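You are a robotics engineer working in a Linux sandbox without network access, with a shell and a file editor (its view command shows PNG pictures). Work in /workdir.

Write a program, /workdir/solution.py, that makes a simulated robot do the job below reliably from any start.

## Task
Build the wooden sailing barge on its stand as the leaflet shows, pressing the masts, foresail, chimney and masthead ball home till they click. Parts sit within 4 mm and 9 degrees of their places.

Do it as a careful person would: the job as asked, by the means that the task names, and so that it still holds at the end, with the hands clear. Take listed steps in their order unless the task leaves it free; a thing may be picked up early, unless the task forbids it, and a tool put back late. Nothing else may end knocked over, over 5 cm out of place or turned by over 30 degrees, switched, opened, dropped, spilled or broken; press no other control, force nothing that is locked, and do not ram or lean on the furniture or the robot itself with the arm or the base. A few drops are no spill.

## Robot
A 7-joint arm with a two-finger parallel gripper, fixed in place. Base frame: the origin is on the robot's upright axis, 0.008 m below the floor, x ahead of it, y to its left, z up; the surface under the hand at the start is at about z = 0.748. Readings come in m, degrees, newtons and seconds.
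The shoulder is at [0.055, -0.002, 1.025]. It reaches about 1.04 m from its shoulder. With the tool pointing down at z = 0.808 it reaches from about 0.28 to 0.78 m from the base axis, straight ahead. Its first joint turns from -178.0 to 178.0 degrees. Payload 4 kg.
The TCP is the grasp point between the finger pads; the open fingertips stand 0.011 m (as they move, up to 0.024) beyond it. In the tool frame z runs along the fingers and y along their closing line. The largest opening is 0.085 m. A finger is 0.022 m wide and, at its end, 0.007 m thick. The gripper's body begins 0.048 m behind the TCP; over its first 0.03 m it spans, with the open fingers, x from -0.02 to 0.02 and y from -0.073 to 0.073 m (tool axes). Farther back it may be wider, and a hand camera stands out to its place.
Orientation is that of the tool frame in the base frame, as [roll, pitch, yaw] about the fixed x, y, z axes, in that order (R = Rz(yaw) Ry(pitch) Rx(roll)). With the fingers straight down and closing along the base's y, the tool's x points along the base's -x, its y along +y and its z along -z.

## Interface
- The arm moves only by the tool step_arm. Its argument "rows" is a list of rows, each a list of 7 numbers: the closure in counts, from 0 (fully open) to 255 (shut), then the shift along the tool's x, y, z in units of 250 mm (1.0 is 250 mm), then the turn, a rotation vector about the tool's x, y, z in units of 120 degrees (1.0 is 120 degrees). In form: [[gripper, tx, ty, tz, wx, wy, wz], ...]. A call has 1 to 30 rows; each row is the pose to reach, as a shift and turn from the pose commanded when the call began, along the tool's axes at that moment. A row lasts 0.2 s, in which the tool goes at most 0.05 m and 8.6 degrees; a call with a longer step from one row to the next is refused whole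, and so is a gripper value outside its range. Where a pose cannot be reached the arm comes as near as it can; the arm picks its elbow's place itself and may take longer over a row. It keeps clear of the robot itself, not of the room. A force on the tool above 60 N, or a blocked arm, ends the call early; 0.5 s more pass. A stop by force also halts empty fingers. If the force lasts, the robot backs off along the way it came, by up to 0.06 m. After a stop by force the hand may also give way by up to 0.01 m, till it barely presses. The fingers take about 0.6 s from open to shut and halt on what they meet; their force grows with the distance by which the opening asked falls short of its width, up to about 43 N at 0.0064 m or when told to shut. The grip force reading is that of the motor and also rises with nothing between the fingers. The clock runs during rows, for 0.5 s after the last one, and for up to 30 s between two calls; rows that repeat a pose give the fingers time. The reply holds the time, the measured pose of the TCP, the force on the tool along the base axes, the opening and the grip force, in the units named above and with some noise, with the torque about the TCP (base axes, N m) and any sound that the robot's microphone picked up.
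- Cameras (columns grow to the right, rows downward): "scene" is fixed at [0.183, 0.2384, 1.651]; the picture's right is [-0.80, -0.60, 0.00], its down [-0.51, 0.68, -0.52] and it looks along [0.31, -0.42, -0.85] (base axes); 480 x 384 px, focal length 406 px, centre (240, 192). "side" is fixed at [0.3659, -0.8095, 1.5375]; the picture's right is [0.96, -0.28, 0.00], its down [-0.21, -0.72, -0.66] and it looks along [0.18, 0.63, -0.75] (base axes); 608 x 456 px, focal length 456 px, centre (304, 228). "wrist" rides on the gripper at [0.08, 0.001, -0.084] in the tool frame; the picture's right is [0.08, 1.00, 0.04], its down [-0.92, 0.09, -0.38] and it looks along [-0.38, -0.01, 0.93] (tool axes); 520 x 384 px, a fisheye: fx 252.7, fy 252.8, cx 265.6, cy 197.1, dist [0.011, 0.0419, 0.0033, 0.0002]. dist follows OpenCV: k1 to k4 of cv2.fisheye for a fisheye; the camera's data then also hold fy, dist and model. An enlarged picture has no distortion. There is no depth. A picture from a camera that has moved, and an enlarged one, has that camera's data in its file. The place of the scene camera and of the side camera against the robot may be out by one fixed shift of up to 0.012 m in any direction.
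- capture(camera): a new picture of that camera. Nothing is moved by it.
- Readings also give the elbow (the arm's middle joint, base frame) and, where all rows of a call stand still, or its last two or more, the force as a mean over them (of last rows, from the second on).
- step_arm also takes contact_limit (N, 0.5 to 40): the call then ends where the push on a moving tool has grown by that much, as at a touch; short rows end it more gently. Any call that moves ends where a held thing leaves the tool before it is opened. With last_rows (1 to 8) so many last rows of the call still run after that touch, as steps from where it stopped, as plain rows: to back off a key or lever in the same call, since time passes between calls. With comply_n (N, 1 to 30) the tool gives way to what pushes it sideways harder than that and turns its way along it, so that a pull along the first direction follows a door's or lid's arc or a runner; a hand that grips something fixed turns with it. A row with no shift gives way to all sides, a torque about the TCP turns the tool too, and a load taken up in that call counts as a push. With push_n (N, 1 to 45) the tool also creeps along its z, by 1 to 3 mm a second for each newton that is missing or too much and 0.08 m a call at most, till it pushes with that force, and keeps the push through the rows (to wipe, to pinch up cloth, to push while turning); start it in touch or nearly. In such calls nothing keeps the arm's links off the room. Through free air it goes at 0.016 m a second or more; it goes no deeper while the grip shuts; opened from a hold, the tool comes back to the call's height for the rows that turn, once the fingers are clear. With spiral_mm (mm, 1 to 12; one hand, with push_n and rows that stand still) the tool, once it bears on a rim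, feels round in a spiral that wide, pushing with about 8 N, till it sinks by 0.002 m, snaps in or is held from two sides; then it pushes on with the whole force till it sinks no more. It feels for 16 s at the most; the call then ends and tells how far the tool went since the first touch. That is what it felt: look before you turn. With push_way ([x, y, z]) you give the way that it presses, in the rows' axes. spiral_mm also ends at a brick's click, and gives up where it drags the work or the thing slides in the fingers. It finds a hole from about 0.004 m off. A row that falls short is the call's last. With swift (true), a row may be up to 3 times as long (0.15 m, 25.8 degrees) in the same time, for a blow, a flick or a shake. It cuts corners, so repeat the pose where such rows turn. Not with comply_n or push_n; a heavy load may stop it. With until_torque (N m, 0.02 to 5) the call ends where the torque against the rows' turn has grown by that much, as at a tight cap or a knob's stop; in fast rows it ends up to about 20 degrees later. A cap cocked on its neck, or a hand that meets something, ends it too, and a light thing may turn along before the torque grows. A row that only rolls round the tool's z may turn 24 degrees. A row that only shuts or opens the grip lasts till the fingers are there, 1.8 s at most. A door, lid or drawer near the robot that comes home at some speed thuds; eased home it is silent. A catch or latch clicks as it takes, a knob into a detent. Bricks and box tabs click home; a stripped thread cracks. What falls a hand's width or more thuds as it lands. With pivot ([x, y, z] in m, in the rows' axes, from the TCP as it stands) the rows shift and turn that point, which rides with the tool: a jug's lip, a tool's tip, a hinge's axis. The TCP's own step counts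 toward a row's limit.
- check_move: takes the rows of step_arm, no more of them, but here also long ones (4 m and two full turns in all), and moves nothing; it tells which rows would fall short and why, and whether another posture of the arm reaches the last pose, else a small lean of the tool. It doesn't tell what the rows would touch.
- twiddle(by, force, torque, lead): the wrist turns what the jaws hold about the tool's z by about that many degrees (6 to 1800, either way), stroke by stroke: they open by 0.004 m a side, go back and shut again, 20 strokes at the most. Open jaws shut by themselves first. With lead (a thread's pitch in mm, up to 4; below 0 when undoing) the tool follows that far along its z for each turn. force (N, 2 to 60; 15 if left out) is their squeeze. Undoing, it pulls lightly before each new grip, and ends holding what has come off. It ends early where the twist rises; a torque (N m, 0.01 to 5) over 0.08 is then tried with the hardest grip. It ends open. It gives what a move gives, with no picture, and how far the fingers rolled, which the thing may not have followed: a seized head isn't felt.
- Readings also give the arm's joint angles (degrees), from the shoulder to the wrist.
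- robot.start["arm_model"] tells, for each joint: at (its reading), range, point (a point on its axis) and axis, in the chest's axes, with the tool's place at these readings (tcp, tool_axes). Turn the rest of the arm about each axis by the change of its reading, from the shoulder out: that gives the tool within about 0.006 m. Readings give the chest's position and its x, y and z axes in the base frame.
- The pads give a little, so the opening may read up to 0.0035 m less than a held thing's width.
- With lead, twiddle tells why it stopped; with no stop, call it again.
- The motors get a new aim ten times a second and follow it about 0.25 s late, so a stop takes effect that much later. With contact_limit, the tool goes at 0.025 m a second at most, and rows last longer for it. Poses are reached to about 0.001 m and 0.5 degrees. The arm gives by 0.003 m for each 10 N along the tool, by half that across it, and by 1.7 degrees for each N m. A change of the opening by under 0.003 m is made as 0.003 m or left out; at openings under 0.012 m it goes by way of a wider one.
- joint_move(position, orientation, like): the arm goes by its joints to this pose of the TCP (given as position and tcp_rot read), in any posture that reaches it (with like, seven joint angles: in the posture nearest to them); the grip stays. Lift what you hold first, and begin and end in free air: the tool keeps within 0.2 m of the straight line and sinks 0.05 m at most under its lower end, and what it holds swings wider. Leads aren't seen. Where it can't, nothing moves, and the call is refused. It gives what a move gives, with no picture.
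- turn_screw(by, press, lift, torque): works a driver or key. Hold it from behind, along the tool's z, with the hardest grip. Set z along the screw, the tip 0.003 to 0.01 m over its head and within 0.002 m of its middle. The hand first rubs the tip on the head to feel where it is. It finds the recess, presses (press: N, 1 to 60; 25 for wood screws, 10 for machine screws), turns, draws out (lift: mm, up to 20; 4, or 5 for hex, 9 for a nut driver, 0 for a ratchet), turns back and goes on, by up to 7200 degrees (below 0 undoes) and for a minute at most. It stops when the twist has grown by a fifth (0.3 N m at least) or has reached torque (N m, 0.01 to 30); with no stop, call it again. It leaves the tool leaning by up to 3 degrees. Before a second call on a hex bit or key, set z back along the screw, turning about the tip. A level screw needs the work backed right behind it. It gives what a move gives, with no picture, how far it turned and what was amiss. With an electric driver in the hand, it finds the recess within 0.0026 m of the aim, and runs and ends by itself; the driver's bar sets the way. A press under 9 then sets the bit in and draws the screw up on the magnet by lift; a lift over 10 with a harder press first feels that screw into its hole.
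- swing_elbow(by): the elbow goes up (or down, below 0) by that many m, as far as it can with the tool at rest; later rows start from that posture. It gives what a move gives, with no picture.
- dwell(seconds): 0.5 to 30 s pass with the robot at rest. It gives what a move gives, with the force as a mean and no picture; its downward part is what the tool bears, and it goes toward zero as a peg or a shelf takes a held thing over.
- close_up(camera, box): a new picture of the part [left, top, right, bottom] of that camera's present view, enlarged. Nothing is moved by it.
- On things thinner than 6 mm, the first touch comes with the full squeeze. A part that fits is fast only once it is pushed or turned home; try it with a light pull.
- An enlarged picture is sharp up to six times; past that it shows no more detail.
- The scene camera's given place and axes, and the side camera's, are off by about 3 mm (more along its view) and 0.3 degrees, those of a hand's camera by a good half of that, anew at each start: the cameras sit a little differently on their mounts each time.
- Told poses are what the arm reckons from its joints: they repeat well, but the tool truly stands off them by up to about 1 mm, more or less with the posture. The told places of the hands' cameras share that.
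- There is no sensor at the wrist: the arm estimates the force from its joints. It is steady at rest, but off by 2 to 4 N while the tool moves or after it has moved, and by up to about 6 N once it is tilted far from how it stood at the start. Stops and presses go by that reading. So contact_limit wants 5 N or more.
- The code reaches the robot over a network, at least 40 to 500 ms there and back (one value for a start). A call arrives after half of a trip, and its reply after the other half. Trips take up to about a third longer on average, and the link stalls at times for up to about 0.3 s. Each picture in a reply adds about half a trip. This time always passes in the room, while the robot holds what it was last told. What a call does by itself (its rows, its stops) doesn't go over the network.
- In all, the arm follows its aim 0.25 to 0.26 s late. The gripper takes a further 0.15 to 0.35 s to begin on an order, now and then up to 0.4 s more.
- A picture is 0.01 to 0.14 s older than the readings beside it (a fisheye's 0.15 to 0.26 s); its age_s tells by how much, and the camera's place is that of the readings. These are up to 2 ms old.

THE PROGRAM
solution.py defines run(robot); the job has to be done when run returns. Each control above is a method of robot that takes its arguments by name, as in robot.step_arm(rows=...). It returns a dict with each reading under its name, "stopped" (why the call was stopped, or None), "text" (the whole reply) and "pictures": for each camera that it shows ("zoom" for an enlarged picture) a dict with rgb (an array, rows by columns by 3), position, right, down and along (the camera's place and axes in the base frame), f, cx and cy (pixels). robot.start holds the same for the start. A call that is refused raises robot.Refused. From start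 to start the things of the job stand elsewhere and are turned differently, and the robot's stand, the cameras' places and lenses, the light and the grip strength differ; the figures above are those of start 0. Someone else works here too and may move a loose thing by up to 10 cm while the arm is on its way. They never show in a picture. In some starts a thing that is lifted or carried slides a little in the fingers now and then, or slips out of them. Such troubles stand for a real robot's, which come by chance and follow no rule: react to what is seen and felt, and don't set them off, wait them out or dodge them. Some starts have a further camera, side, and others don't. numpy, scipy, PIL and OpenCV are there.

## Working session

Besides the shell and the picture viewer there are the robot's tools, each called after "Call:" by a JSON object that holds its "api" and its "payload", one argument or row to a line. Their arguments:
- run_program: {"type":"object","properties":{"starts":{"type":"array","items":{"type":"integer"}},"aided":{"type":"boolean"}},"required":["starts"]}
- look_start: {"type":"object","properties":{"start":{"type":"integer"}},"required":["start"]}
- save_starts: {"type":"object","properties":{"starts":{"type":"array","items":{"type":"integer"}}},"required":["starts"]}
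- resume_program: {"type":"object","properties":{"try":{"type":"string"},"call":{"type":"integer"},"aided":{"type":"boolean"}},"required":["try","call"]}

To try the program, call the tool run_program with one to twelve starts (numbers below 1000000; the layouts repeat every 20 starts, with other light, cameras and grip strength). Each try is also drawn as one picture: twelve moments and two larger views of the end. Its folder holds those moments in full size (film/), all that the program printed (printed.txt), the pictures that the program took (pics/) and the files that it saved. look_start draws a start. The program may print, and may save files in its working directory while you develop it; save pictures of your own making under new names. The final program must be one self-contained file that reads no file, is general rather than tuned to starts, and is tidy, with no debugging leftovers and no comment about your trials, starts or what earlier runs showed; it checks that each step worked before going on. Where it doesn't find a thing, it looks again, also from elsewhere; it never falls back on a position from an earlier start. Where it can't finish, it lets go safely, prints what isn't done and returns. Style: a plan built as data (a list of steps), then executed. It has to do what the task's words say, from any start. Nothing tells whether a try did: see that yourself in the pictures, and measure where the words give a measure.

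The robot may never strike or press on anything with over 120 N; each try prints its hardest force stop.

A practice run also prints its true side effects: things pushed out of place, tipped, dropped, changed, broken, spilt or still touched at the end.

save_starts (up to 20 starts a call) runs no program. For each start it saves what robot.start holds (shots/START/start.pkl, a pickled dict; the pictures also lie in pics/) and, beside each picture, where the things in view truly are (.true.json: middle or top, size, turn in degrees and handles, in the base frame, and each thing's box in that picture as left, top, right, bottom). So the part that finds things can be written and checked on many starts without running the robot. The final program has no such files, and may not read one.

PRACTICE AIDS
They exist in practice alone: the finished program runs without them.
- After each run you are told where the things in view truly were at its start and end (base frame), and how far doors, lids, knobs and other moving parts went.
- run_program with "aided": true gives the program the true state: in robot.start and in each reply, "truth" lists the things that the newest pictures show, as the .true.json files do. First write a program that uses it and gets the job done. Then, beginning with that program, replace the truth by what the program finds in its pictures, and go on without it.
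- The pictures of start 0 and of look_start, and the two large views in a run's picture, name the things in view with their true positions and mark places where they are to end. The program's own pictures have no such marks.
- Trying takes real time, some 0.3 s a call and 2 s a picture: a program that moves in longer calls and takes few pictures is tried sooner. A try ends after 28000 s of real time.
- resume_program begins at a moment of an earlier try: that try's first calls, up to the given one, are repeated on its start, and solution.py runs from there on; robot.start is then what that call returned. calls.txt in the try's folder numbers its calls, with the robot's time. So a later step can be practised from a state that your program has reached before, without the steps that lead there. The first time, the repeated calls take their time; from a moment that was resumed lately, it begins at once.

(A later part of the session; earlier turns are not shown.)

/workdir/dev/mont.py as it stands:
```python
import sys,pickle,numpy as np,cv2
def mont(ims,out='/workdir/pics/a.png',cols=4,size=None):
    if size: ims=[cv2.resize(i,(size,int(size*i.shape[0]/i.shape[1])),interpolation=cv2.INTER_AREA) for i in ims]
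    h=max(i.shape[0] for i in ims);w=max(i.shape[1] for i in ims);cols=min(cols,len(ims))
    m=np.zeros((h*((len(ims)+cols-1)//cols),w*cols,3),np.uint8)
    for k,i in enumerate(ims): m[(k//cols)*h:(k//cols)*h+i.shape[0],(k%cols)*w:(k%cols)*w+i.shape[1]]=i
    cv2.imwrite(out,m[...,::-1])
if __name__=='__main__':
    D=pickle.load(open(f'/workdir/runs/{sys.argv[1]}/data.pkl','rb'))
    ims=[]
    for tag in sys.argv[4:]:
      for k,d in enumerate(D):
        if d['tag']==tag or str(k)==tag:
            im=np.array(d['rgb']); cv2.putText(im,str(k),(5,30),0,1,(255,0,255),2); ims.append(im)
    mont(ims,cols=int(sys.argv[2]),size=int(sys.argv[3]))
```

View /workdir/pics/a.png

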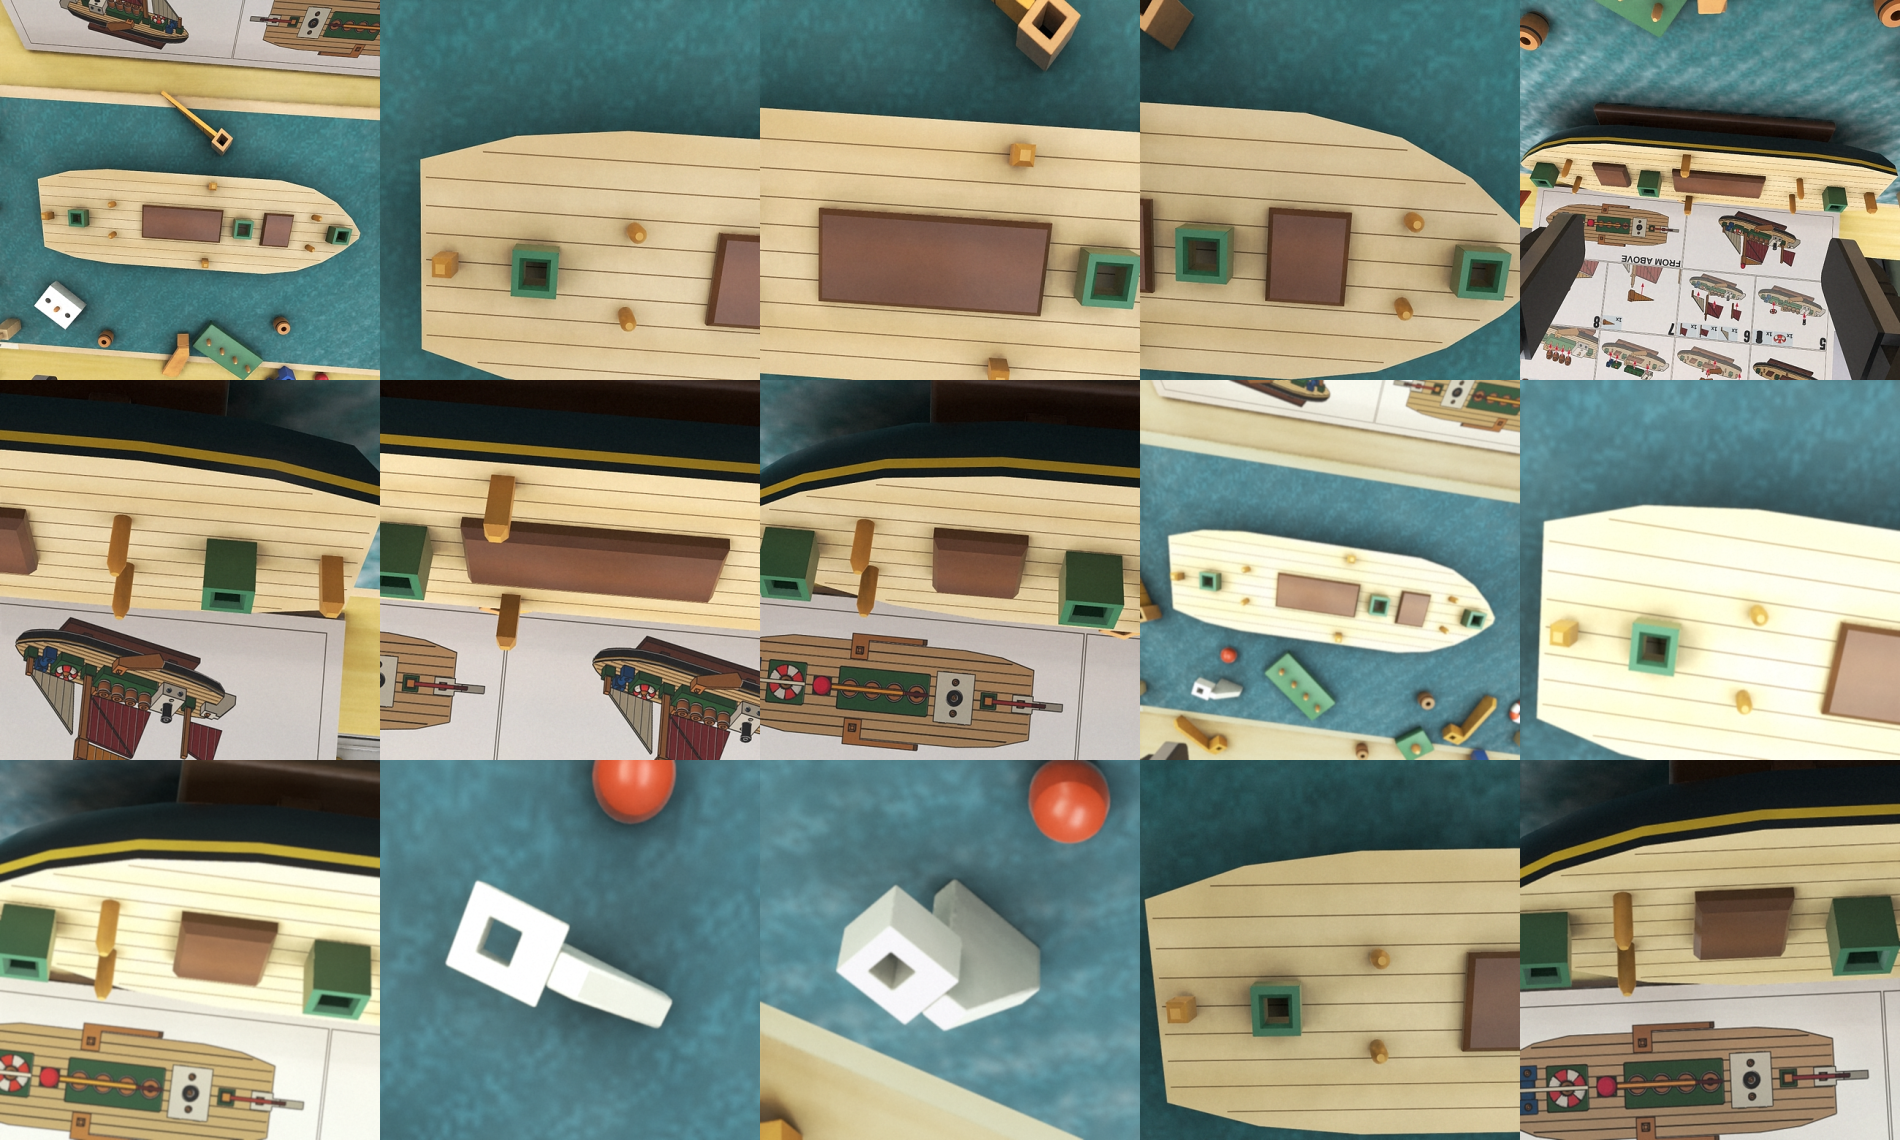

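```bash
cd /workdir
cat > src/a_geometry.py <<'EOF'
"""Builds the wooden sailing barge on its stand, in the order of the leaflet.

Every piece has a small edge model that is fitted to the hand camera's pictures.
Lengths are in millimetres and angles in degrees; poses are 4 x 4 matrices in the base frame.
"""
import itertools
from collections import namedtuple

import cv2
import numpy as np
from scipy.spatial import ConvexHull, cKDTree
from scipy.spatial.transform import Rotation

# ---------------------------------------------------------------- poses

X, Y, Z = np.eye(3)


def unit(v):
    v = np.asarray(v, float)
    return v / np.maximum(np.linalg.norm(v, axis=-1, keepdims=True), 1e-9)


def turn(axis, degrees):
    return cv2.Rodrigues(unit(axis) * np.radians(degrees))[0]


def turn_vector(rotation):
    return Rotation.from_matrix(rotation).as_rotvec(degrees=True)


def angle(a, b):
    return np.degrees(np.arccos(np.clip(unit(a) @ unit(b), -1, 1)))


def turn_onto(a, b):
    axis = np.cross(a, b)
    if np.linalg.norm(axis) < 1e-9:
        axis = np.cross(a, X if abs(unit(a)[0]) < 0.9 else Y)
    return turn(axis, angle(a, b))


def pose(position=(0, 0, 0), rotation=np.eye(3)):
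    T = np.eye(4)
    T[:3, :3], T[:3, 3] = rotation, position
    return T


def inverse(T):
    return pose(-T[:3, :3].T @ T[:3, 3], T[:3, :3].T)


def apply(T, points):
    return np.asarray(points, float) @ T[:3, :3].T + T[:3, 3]


def shifted(T, shift):
    return pose(T[:3, 3] + shift, T[:3, :3])


def turned_about(T, point, rotation):
    return pose(point + rotation @ (T[:3, 3] - point), rotation @ T[:3, :3])


# ---------------------------------------------------------------- shapes

Piece = namedtuple("Piece", "rings colour kind")


def oblong(x0, x1, y0, y1):
    return np.array([(x0, y0), (x1, y0), (x1, y1), (x0, y1)], float)


def square(side, x=0.0, y=0.0):
    return oblong(-side / 2, side / 2, -side / 2, side / 2) + (x, y)


def circle(diameter, x=0.0, y=0.0, sides=20):
    a = np.arange(sides) * 2 * np.pi / sides
    return np.c_[np.cos(a), np.sin(a)] * diameter / 2 + (x, y)


def at_height(outline, z):
    return np.c_[outline, np.full(len(outline), float(z))]


def stack(colour, *levels, kind="solid"):
    """A convex solid through outlines at rising heights."""
    return Piece(np.array([at_height(outline, z) for outline, z in levels]), colour, kind)


def prism(colour, outline, z0, z1):
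    return stack(colour, (outline, z0), (outline, z1))


def plate(colour, outline, y0, y1):
    """An upright plate with a convex outline in x and z."""
    return Piece(np.array([[(x, y, z) for x, z in outline] for y in (y0, y1)], float), colour, "solid")


def peg(shape, width, tip, x, y, z0, z1, taper):
    return stack("wood", (shape(width, x, y), z0), (shape(width, x, y), z1 - taper), (shape(tip, x, y), z1))


def mouth(outline, z):
    """The rim of a hole in a level face."""
    return Piece(at_height(outline, z)[None], None, "mark")


def porthole(diameter, x, y, z):
    return Piece(at_height(circle(diameter, x, z), y)[None][..., [0, 2, 1]], None, "mark")


def piece_faces(piece):
    """Outward normals of a piece's side faces (band, side, 3) and of its two ends."""
    rings = piece.rings
    ahead = np.roll(rings, -1, axis=1)
    sides = unit(np.cross(ahead[1:] - rings[:-1], rings[1:] - ahead[:-1]))
    end = unit(np.cross(rings[0], ahead[0]).sum(0))
    if piece.kind == "solid" and end @ (rings[-1].mean(0) - rings[0].mean(0)) < 0:
        sides, end = -sides, -end
    return sides, end


def piece_edges(piece):
    """Rows of start, end and the normals of the two faces that meet in an edge."""
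    rings = piece.rings
    ahead = np.roll(rings, -1, axis=1)
    sides, end = piece_faces(piece)
    cap = np.broadcast_to(end, rings[:1].shape)
    if piece.kind == "mark":
        return np.stack([rings, ahead, cap, -cap], 2).reshape(-1, 4, 3)
    bands = np.concatenate([-cap, sides, cap] if piece.kind == "solid" else [sides[-1:], sides, sides[-1:]])
    around = np.stack([rings, ahead, bands[:-1], bands[1:]], 2)
    along = np.stack([rings[:-1], rings[1:], sides, np.roll(sides, 1, axis=1)], 2)
    return np.concatenate([around, along]).reshape(-1, 4, 3)


def piece_skin(piece, spacing):
    """Points spread over a piece's surface, with their normals."""
    rings = piece.rings
    ahead = np.roll(rings, -1, axis=1)
    sides, end = piece_faces(piece)
    corners = [np.stack([rings[:-1], ahead[:-1], ahead[1:]], 2), np.stack([rings[:-1], ahead[1:], rings[1:]], 2)]
    normals = [sides, sides]
    for k, sign in ((0, -1), (-1, 1)) if piece.kind == "solid" else ():
        corners.append(np.stack([rings[k], ahead[k], np.broadcast_to(rings[k].mean(0), rings[k].shape)], 1)[None])
        normals.append(np.broadcast_to(sign * end, rings[:1].shape))
    corners, normals = np.concatenate(corners).reshape(-1, 3, 3), np.concatenate(normals).reshape(-1, 3)
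    legs = corners[:, 1:] - corners[:, :1]
    area = np.cumsum(np.linalg.norm(np.cross(legs[:, 0], legs[:, 1]), axis=1) / 2)
    count = np.arange(int(area[-1] / spacing ** 2) + 1)
    face = np.searchsorted(area, (count + 0.5) / len(count) * area[-1])
    share = (0.5 + count[:, None] * (0.7548777, 0.5698403)) % 1
    share = np.where(share.sum(1, keepdims=True) > 1, 1 - share, share)
    return corners[face, 0] + np.einsum("nk,nkj->nj", share, legs[face]), normals[face]


class Shape:
    """A rigid thing made of pieces: its edges for fitting and its skin for colours and collisions."""

    def __init__(self, pieces, scale=1.0, spacing=1.0):
        self.pieces = [p._replace(rings=p.rings * scale) for p in pieces]
        self.edges = np.concatenate([piece_edges(p) for p in self.pieces])
        start, end, first, second = self.edges.transpose(1, 0, 2)
        count = np.maximum(1, np.round(np.linalg.norm(end - start, axis=1) / spacing)).astype(int)
        self.edge_of = np.repeat(np.arange(len(count)), count)
        self.share = np.concatenate([(np.arange(n) + 0.5) / n for n in count])[:, None]
        self.dots = start[self.edge_of] + self.share * (end - start)[self.edge_of]
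        self.tangents = unit(end - start)[self.edge_of]
        self.lengths = (np.linalg.norm(end - start, axis=1) / count)[self.edge_of]
        self.sharp = (first * second).sum(1) < np.cos(np.radians(35))
        bodies = [p for p in self.pieces if p.kind != "mark"]
        self.solids = [p.rings.reshape(-1, 3) for p in bodies]
        self.walls = [np.unique(ConvexHull(p.rings.reshape(-1, 3)).equations.round(4), axis=0)
                      for p in bodies if p.kind == "solid"]
        self.corners = np.concatenate(self.solids)
        self.middle = (self.corners.min(0) + self.corners.max(0)) / 2
        self.radius = np.linalg.norm(self.corners - self.middle, axis=1).max()
        skins = [piece_skin(p, 2.0 * spacing) for p in bodies]
        skin, normals = (np.concatenate(a) for a in zip(*skins))
        colours = np.concatenate([[p.colour] * len(s[0]) for p, s in zip(bodies, skins)])
        outside = ~self.contains(skin + 0.3 * normals)
        self.skin, self.normals, self.colours = skin[outside], normals[outside], colours[outside]

    def contains(self, points, margin=0.0):
        inside = np.zeros(len(points), bool)
        for walls in self.walls:
            inside |= (points @ walls[:, :3].T + walls[:, 3]).max(1) < margin
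        return inside

    def hides(self, points, eye, margin=-0.15):
        """Which of the points this shape hides from the eye; all in the shape's own frame."""
        hidden = np.zeros(len(points), bool)
        for walls in self.walls:
            here = walls[:, :3] @ points.T + walls[:, 3:] - margin
            rate = (walls[:, :3] @ eye + walls[:, 3] - margin)[:, None] - here + 1e-9
            crossing = -here / rate
            hidden |= np.where(rate < 0, crossing, 0).max(0, initial=0) < np.where(rate > 0, crossing, 1).min(0)
        return hidden

    def visible_dots(self, eye, most=400):
        """Indices of edge dots that show from the eye, evenly spread along the edges."""
        sight = unit(eye - self.edges[:, 0])
        first, second = (self.edges[:, 2] * sight).sum(1), (self.edges[:, 3] * sight).sum(1)
        outline = (first > 0) != (second > 0)
        index = np.flatnonzero((outline | (self.sharp & (np.minimum(first, second) > 0.08)))[self.edge_of])
        run = np.cumsum(self.lengths[index])
        index = index[np.unique(np.searchsorted(run, (np.arange(most) + 0.5) / most * run[-1]))]
        return index[~self.hides(self.dots[index], eye)]


EOF
cat > dev/ortho.py <<'EOF'
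import sys,pickle,numpy as np,cv2
sys.path.insert(0,'/workdir/dev')
from mont import mont
def load(s,run='008'): return pickle.load(open(f'/workdir/runs/{run}_start{s}/data.pkl','rb'))
def proj(d,P):
    c=(P-np.array(d['position'])*1000)@np.array([d['right'],d['down'],d['along']]).T
    return c[...,:2]/c[...,2:]*d['f']+[d['cx']-.5,d['cy']-.5]
def ray(d,uv):
    return np.array(d['position'])*1000,np.array([(uv[0]+.5-d['cx'])/d['f'],(uv[1]+.5-d['cy'])/d['f'],1])@np.array([d['right'],d['down'],d['along']])
def tri(obs):
    A=np.zeros((3,3));b=np.zeros(3)
    for d,uv in obs:
        o,r=ray(d,uv); r/=np.linalg.norm(r); M=np.eye(3)-np.outer(r,r); A+=M; b+=M@o
    return np.linalg.solve(A,b)
def ortho(d,o,ax,ay,xr,yr,k=5,grid=10):
    xs=np.arange(xr[0],xr[1],1/k); ys=np.arange(yr[1],yr[0],-1/k)
    P=o+xs[None,:,None]*ax+ys[:,None,None]*ay
    uv=proj(d,P).astype(np.float32); im=cv2.remap(d['rgb'],uv[...,0],uv[...,1],cv2.INTER_CUBIC); g=im.copy()
    for x in range(-400,400,grid):
        u=int(round((x-xr[0])*k)); v=int(round((yr[1]-x)*k))
        cv2.line(g,(u,0),(u,5000),(255,0,255),1); cv2.line(g,(0,v),(5000,v),(255,0,255),1)
    im=cv2.addWeighted(im,.7,g,.3,0)
    for x in range(-400,400,grid):
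        u=int(round((x-xr[0])*k)); v=int(round((yr[1]-x)*k))
        cv2.putText(im,str(x),(u-10,12),0,.35,(255,0,0),1); cv2.putText(im,str(x),(0,v+3),0,.35,(255,0,0),1)
    return im
EOF
python3 - <<'EOF'
import sys; sys.path.insert(0,'/workdir/dev')
from ortho import *
D=load(0); k=520/380
# long coaming top corners: view 7 (top) and 71 (side)
a=tri([(D[7],((822-760)*k,298*k)),(D[71],((728-380)*k,(549-380)*k))])
b=tri([(D[7],((1040-760)*k,311*k)),(D[71],((463-380)*k,(528-380)*k))])
print(a,b)
st=tri([(D[10],((444-380)*k,265*k)),(D[73],(334*k,(615-380)*k))]); bw=tri([(D[3],((1483-1140)*k,274*k)),(D[67],((1090-760)*k,(612-380)*k))]);print(st,bw)
ax=bw-st;ax[2]=0;ax/=np.linalg.norm(ax);ay=np.cross([0,0,1],ax);o=(st+bw)/2;o[2]=a[2]-5;print(o,np.degrees(np.arctan2(ax[1],ax[0])))
mont([ortho(D[6],o,ax,ay,(-160,160),(-55,55),5),ortho(D[70],o,ax,np.array([0,0,1]),(-160,160),(-70,40),5)],cols=1)
EOF
```

```text
[ 657.55609792 -135.83323531  808.45090357] [ 660.31325334 -217.51191313  808.53240766]
[672.56241994 -38.06848013 823.29315787] [ 668.91237264 -285.47145454  839.81567861]
[ 670.73739629 -161.76996734  803.45090357] -90.84524906895768
```

View /workdir/pics/a.png

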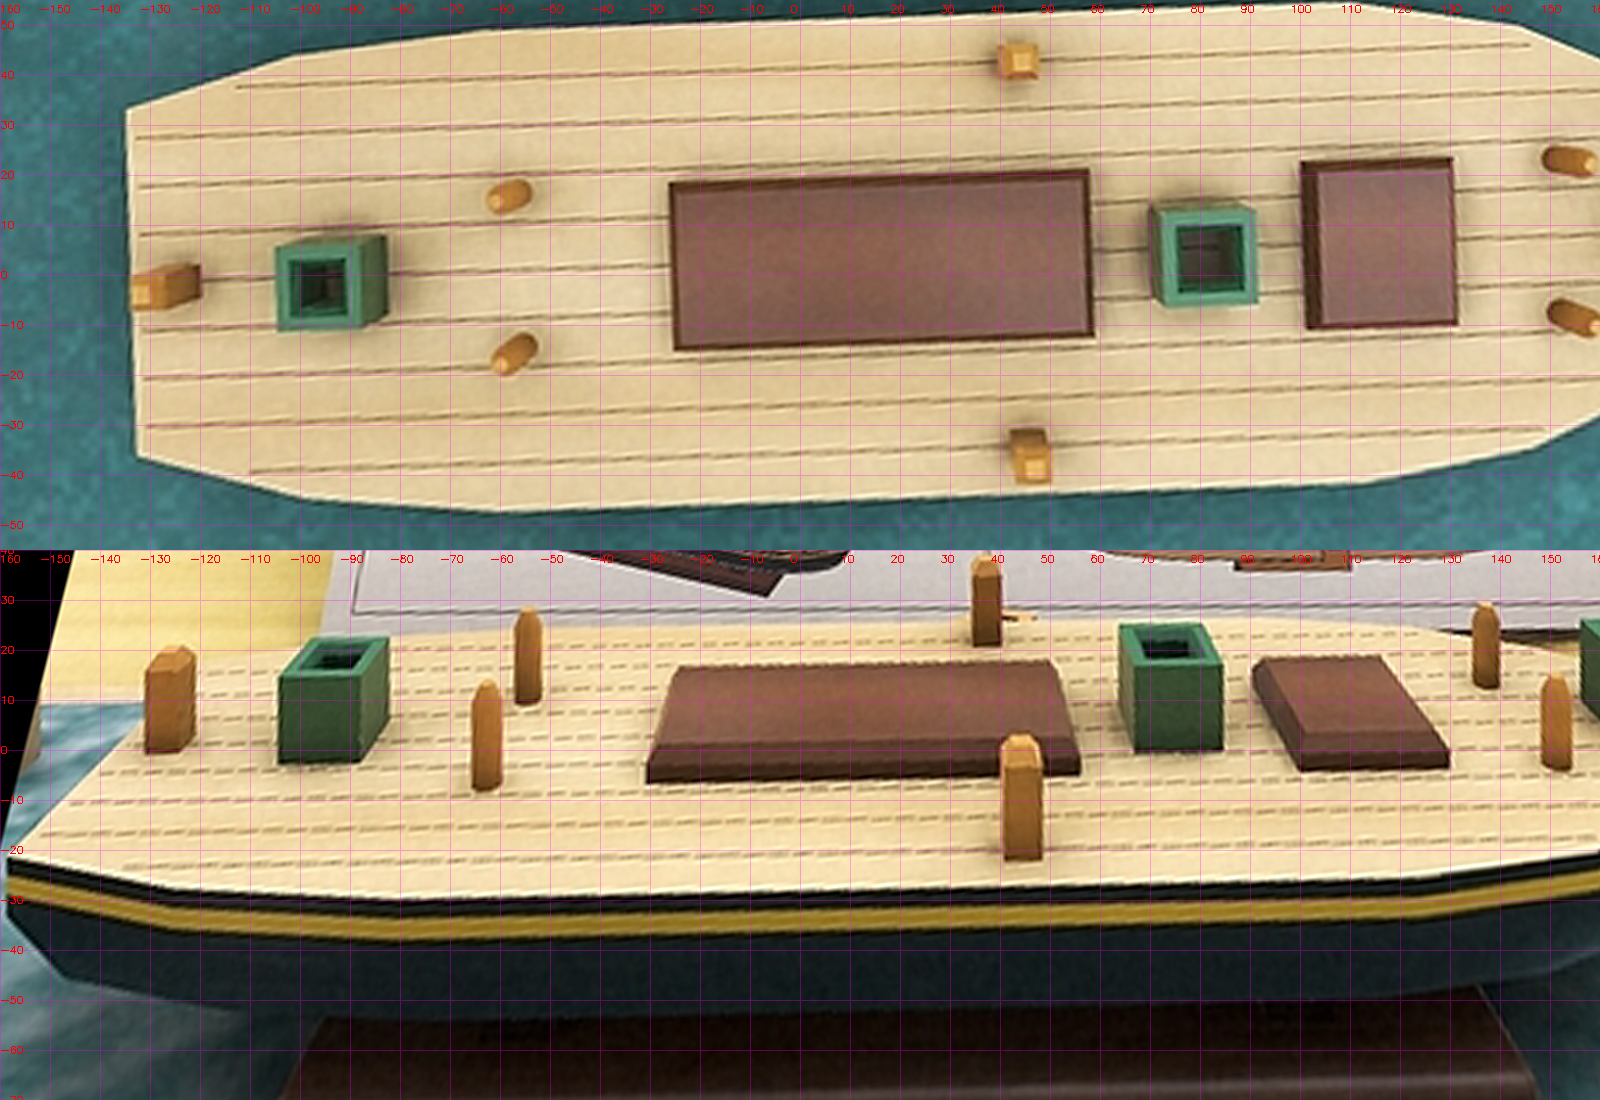

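```bash
cd /workdir; python3 - <<'EOF'
import sys,json; sys.path.insert(0,'/workdir/dev')
from ortho import *
from scipy.spatial.transform import Rotation as Rot
D=load(0)
R=Rot.from_euler('z',-89.1,degrees=True).as_matrix(); o=np.array([670.74,-161.77,803.45])+Rot.from_euler('z',-90.85,degrees=True).apply([33,2.8,0]);print(o)
ax,ay,az=R.T
w=json.load(open('runs/006_start0/pics/009_zoom.json')); w['rgb']=cv2.imread('runs/006_start0/pics/009_zoom.png')[...,::-1].copy()
o2=o.copy();o2[2]=757
a=ortho(D[6],o,ax,ay,(0,180),(-55,55),4.0)
b=ortho(w,o2,ax,ay,(-360,380),(-230,160),1.5,20)
mont([np.hstack([np.pad(a,((0,b.shape[0]-a.shape[0]),(0,0),(0,0))),b]),
 np.hstack([ortho(D[74],o2+ay*78,ax,az,(-320,-220),(-10,190),4),ortho(D[63],o2+ay*78,ax,az,(170,330),(-10,190),4),ortho(D[64],o2+ay*-8,ax,az,(180,330),(-10,190),4)])],cols=1)
EOF
```

```text
[ 673.05014499 -194.80790596  803.45      ]
```

View /workdir/pics/a.png

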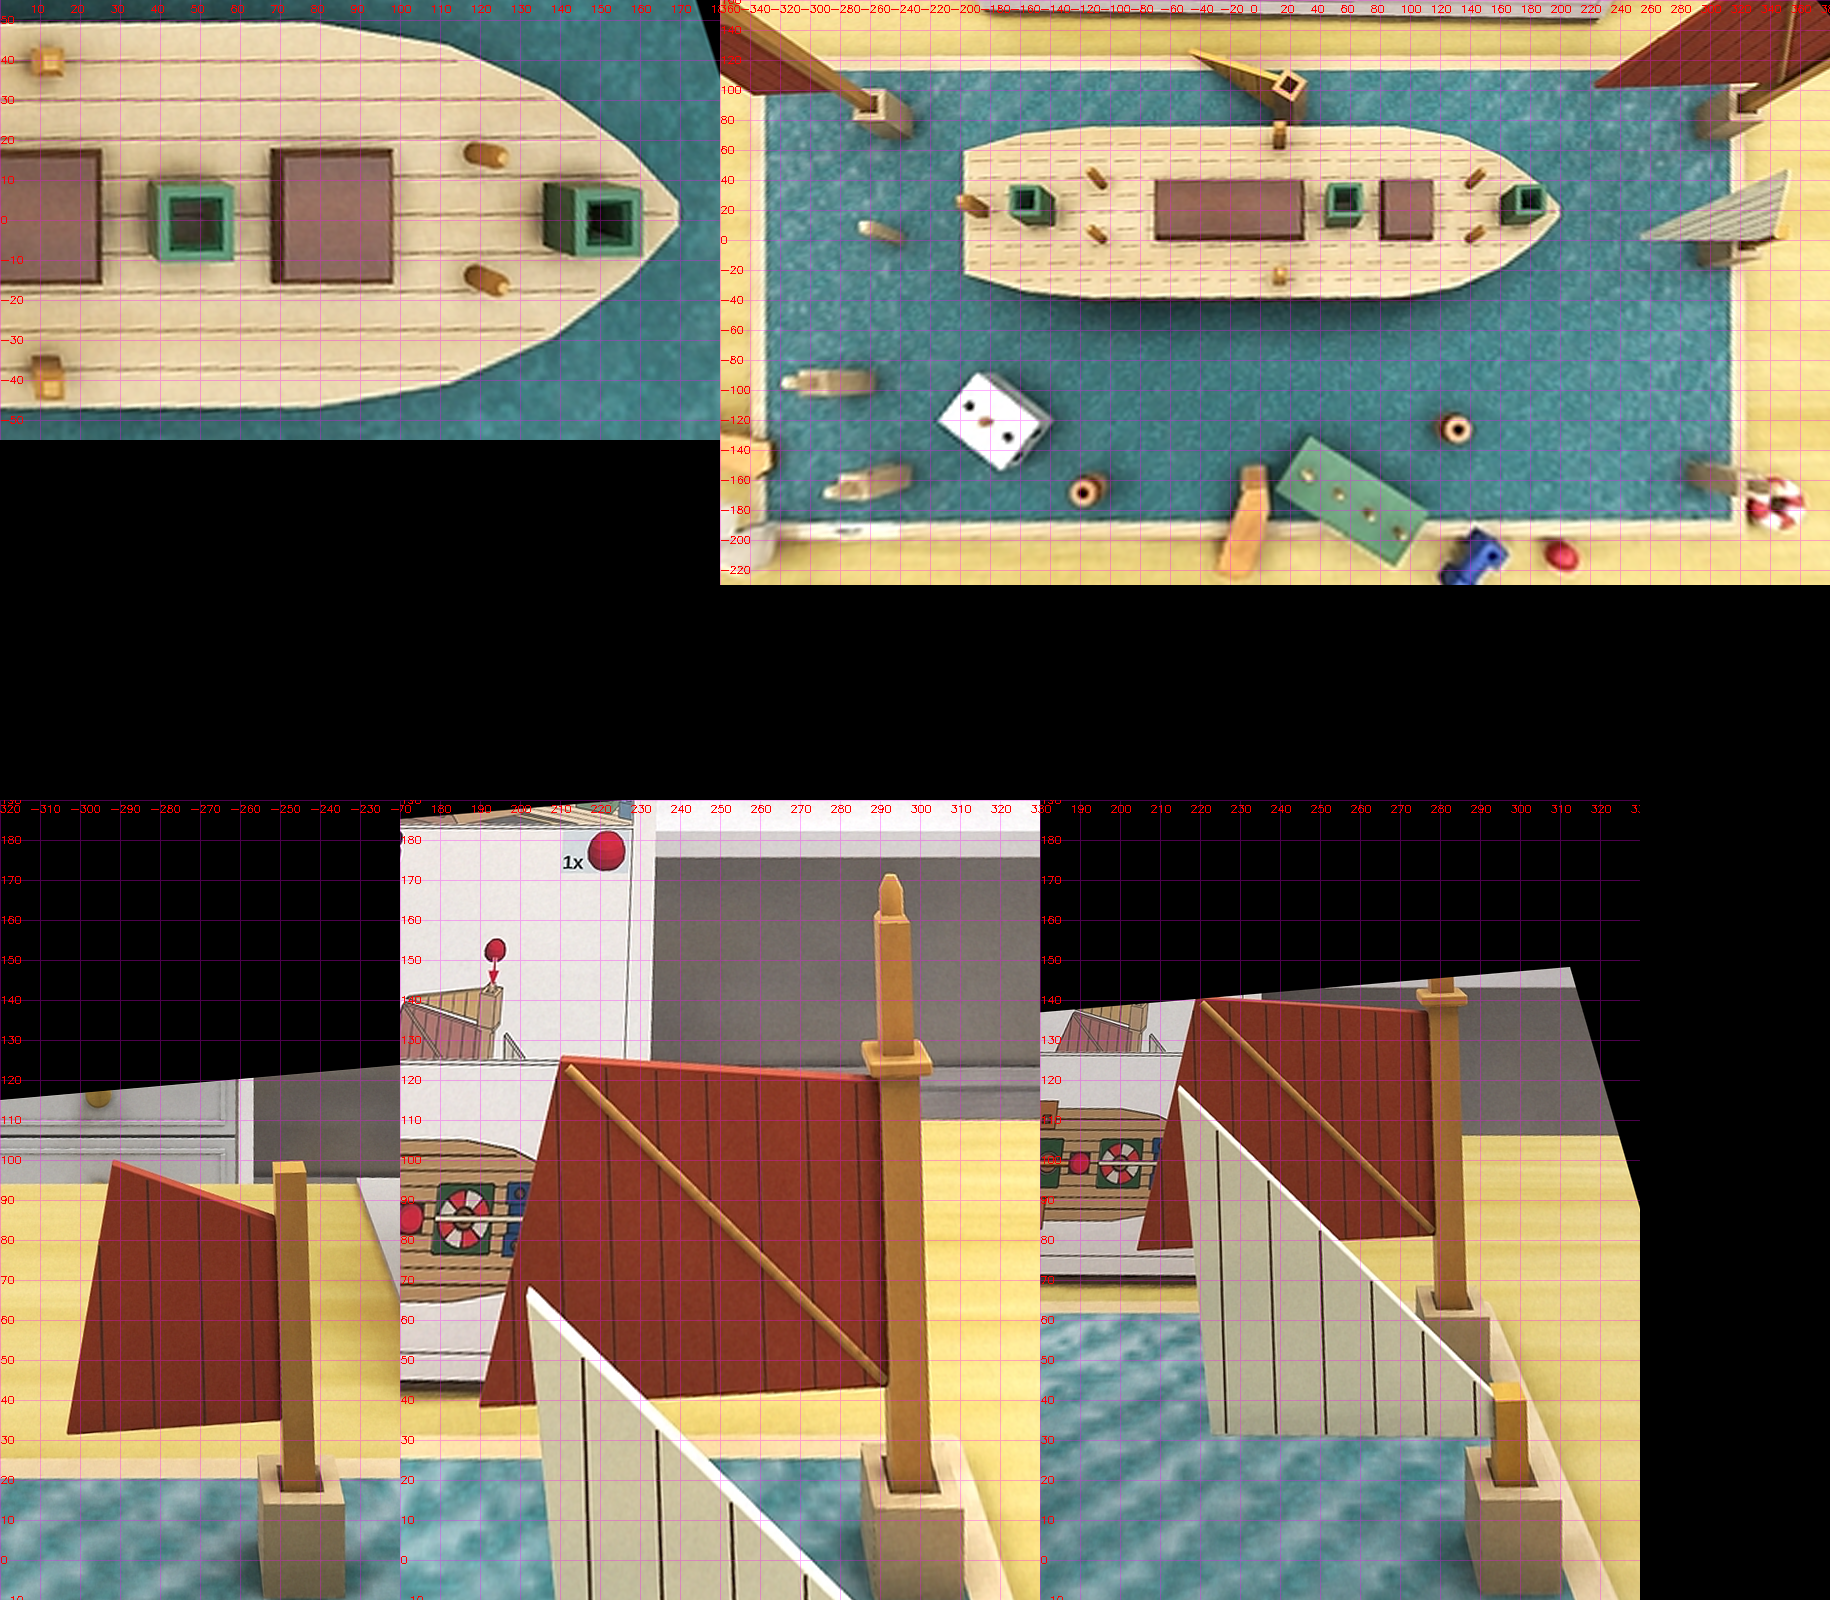

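```bash
cd /workdir; python3 - <<'EOF'
import sys,json; sys.path.insert(0,'/workdir/dev')
from ortho import *
from scipy.spatial.transform import Rotation as Rot
D={s:load(s) for s in (0,2,8)}
def tr(d):
    return min(d['truth'],key=lambda t:np.linalg.norm(np.array(t['centre'])*1000-d['pt']))
def side(s,k,pitch=0,yo=0,xr=50,zr=28,sc=6,rot=0):
    d=D[s][k];t=tr(d);R=Rot.from_euler('ZYZ',[t['yaw'],pitch,rot],degrees=True).as_matrix()
    print(t['name'],(R.T@(np.array(d['position'])*1000-d['pt'])).round())
    return ortho(d,d['pt']+R[:,1]*yo,R[:,0],R[:,2],(-xr,xr),(-zr,zr),sc,5)
mont([side(2,81,yo=-3),side(2,73,22,-12.5),side(8,67,-5,-1.5),side(8,33,-5,-1.5),side(2,45,-5,1.5),side(0,80,xr=50),side(0,77,rot=50),side(2,84,rot=90),side(2,88)],cols=3)
EOF
```

```text
rudder [ -19. -264.  141.]
leeboard [ 17. 289. 179.]
topsail [-302.   -5.  197.]
topsail [-196. -131.  272.]
topsail [ 220. -184.  251.]
short hatch cover [ -5. 148. 189.]
toy barrel [-82. 206. 284.]
windlass [158. -28. 204.]
long hatch cover [  71. -129.  189.]
```

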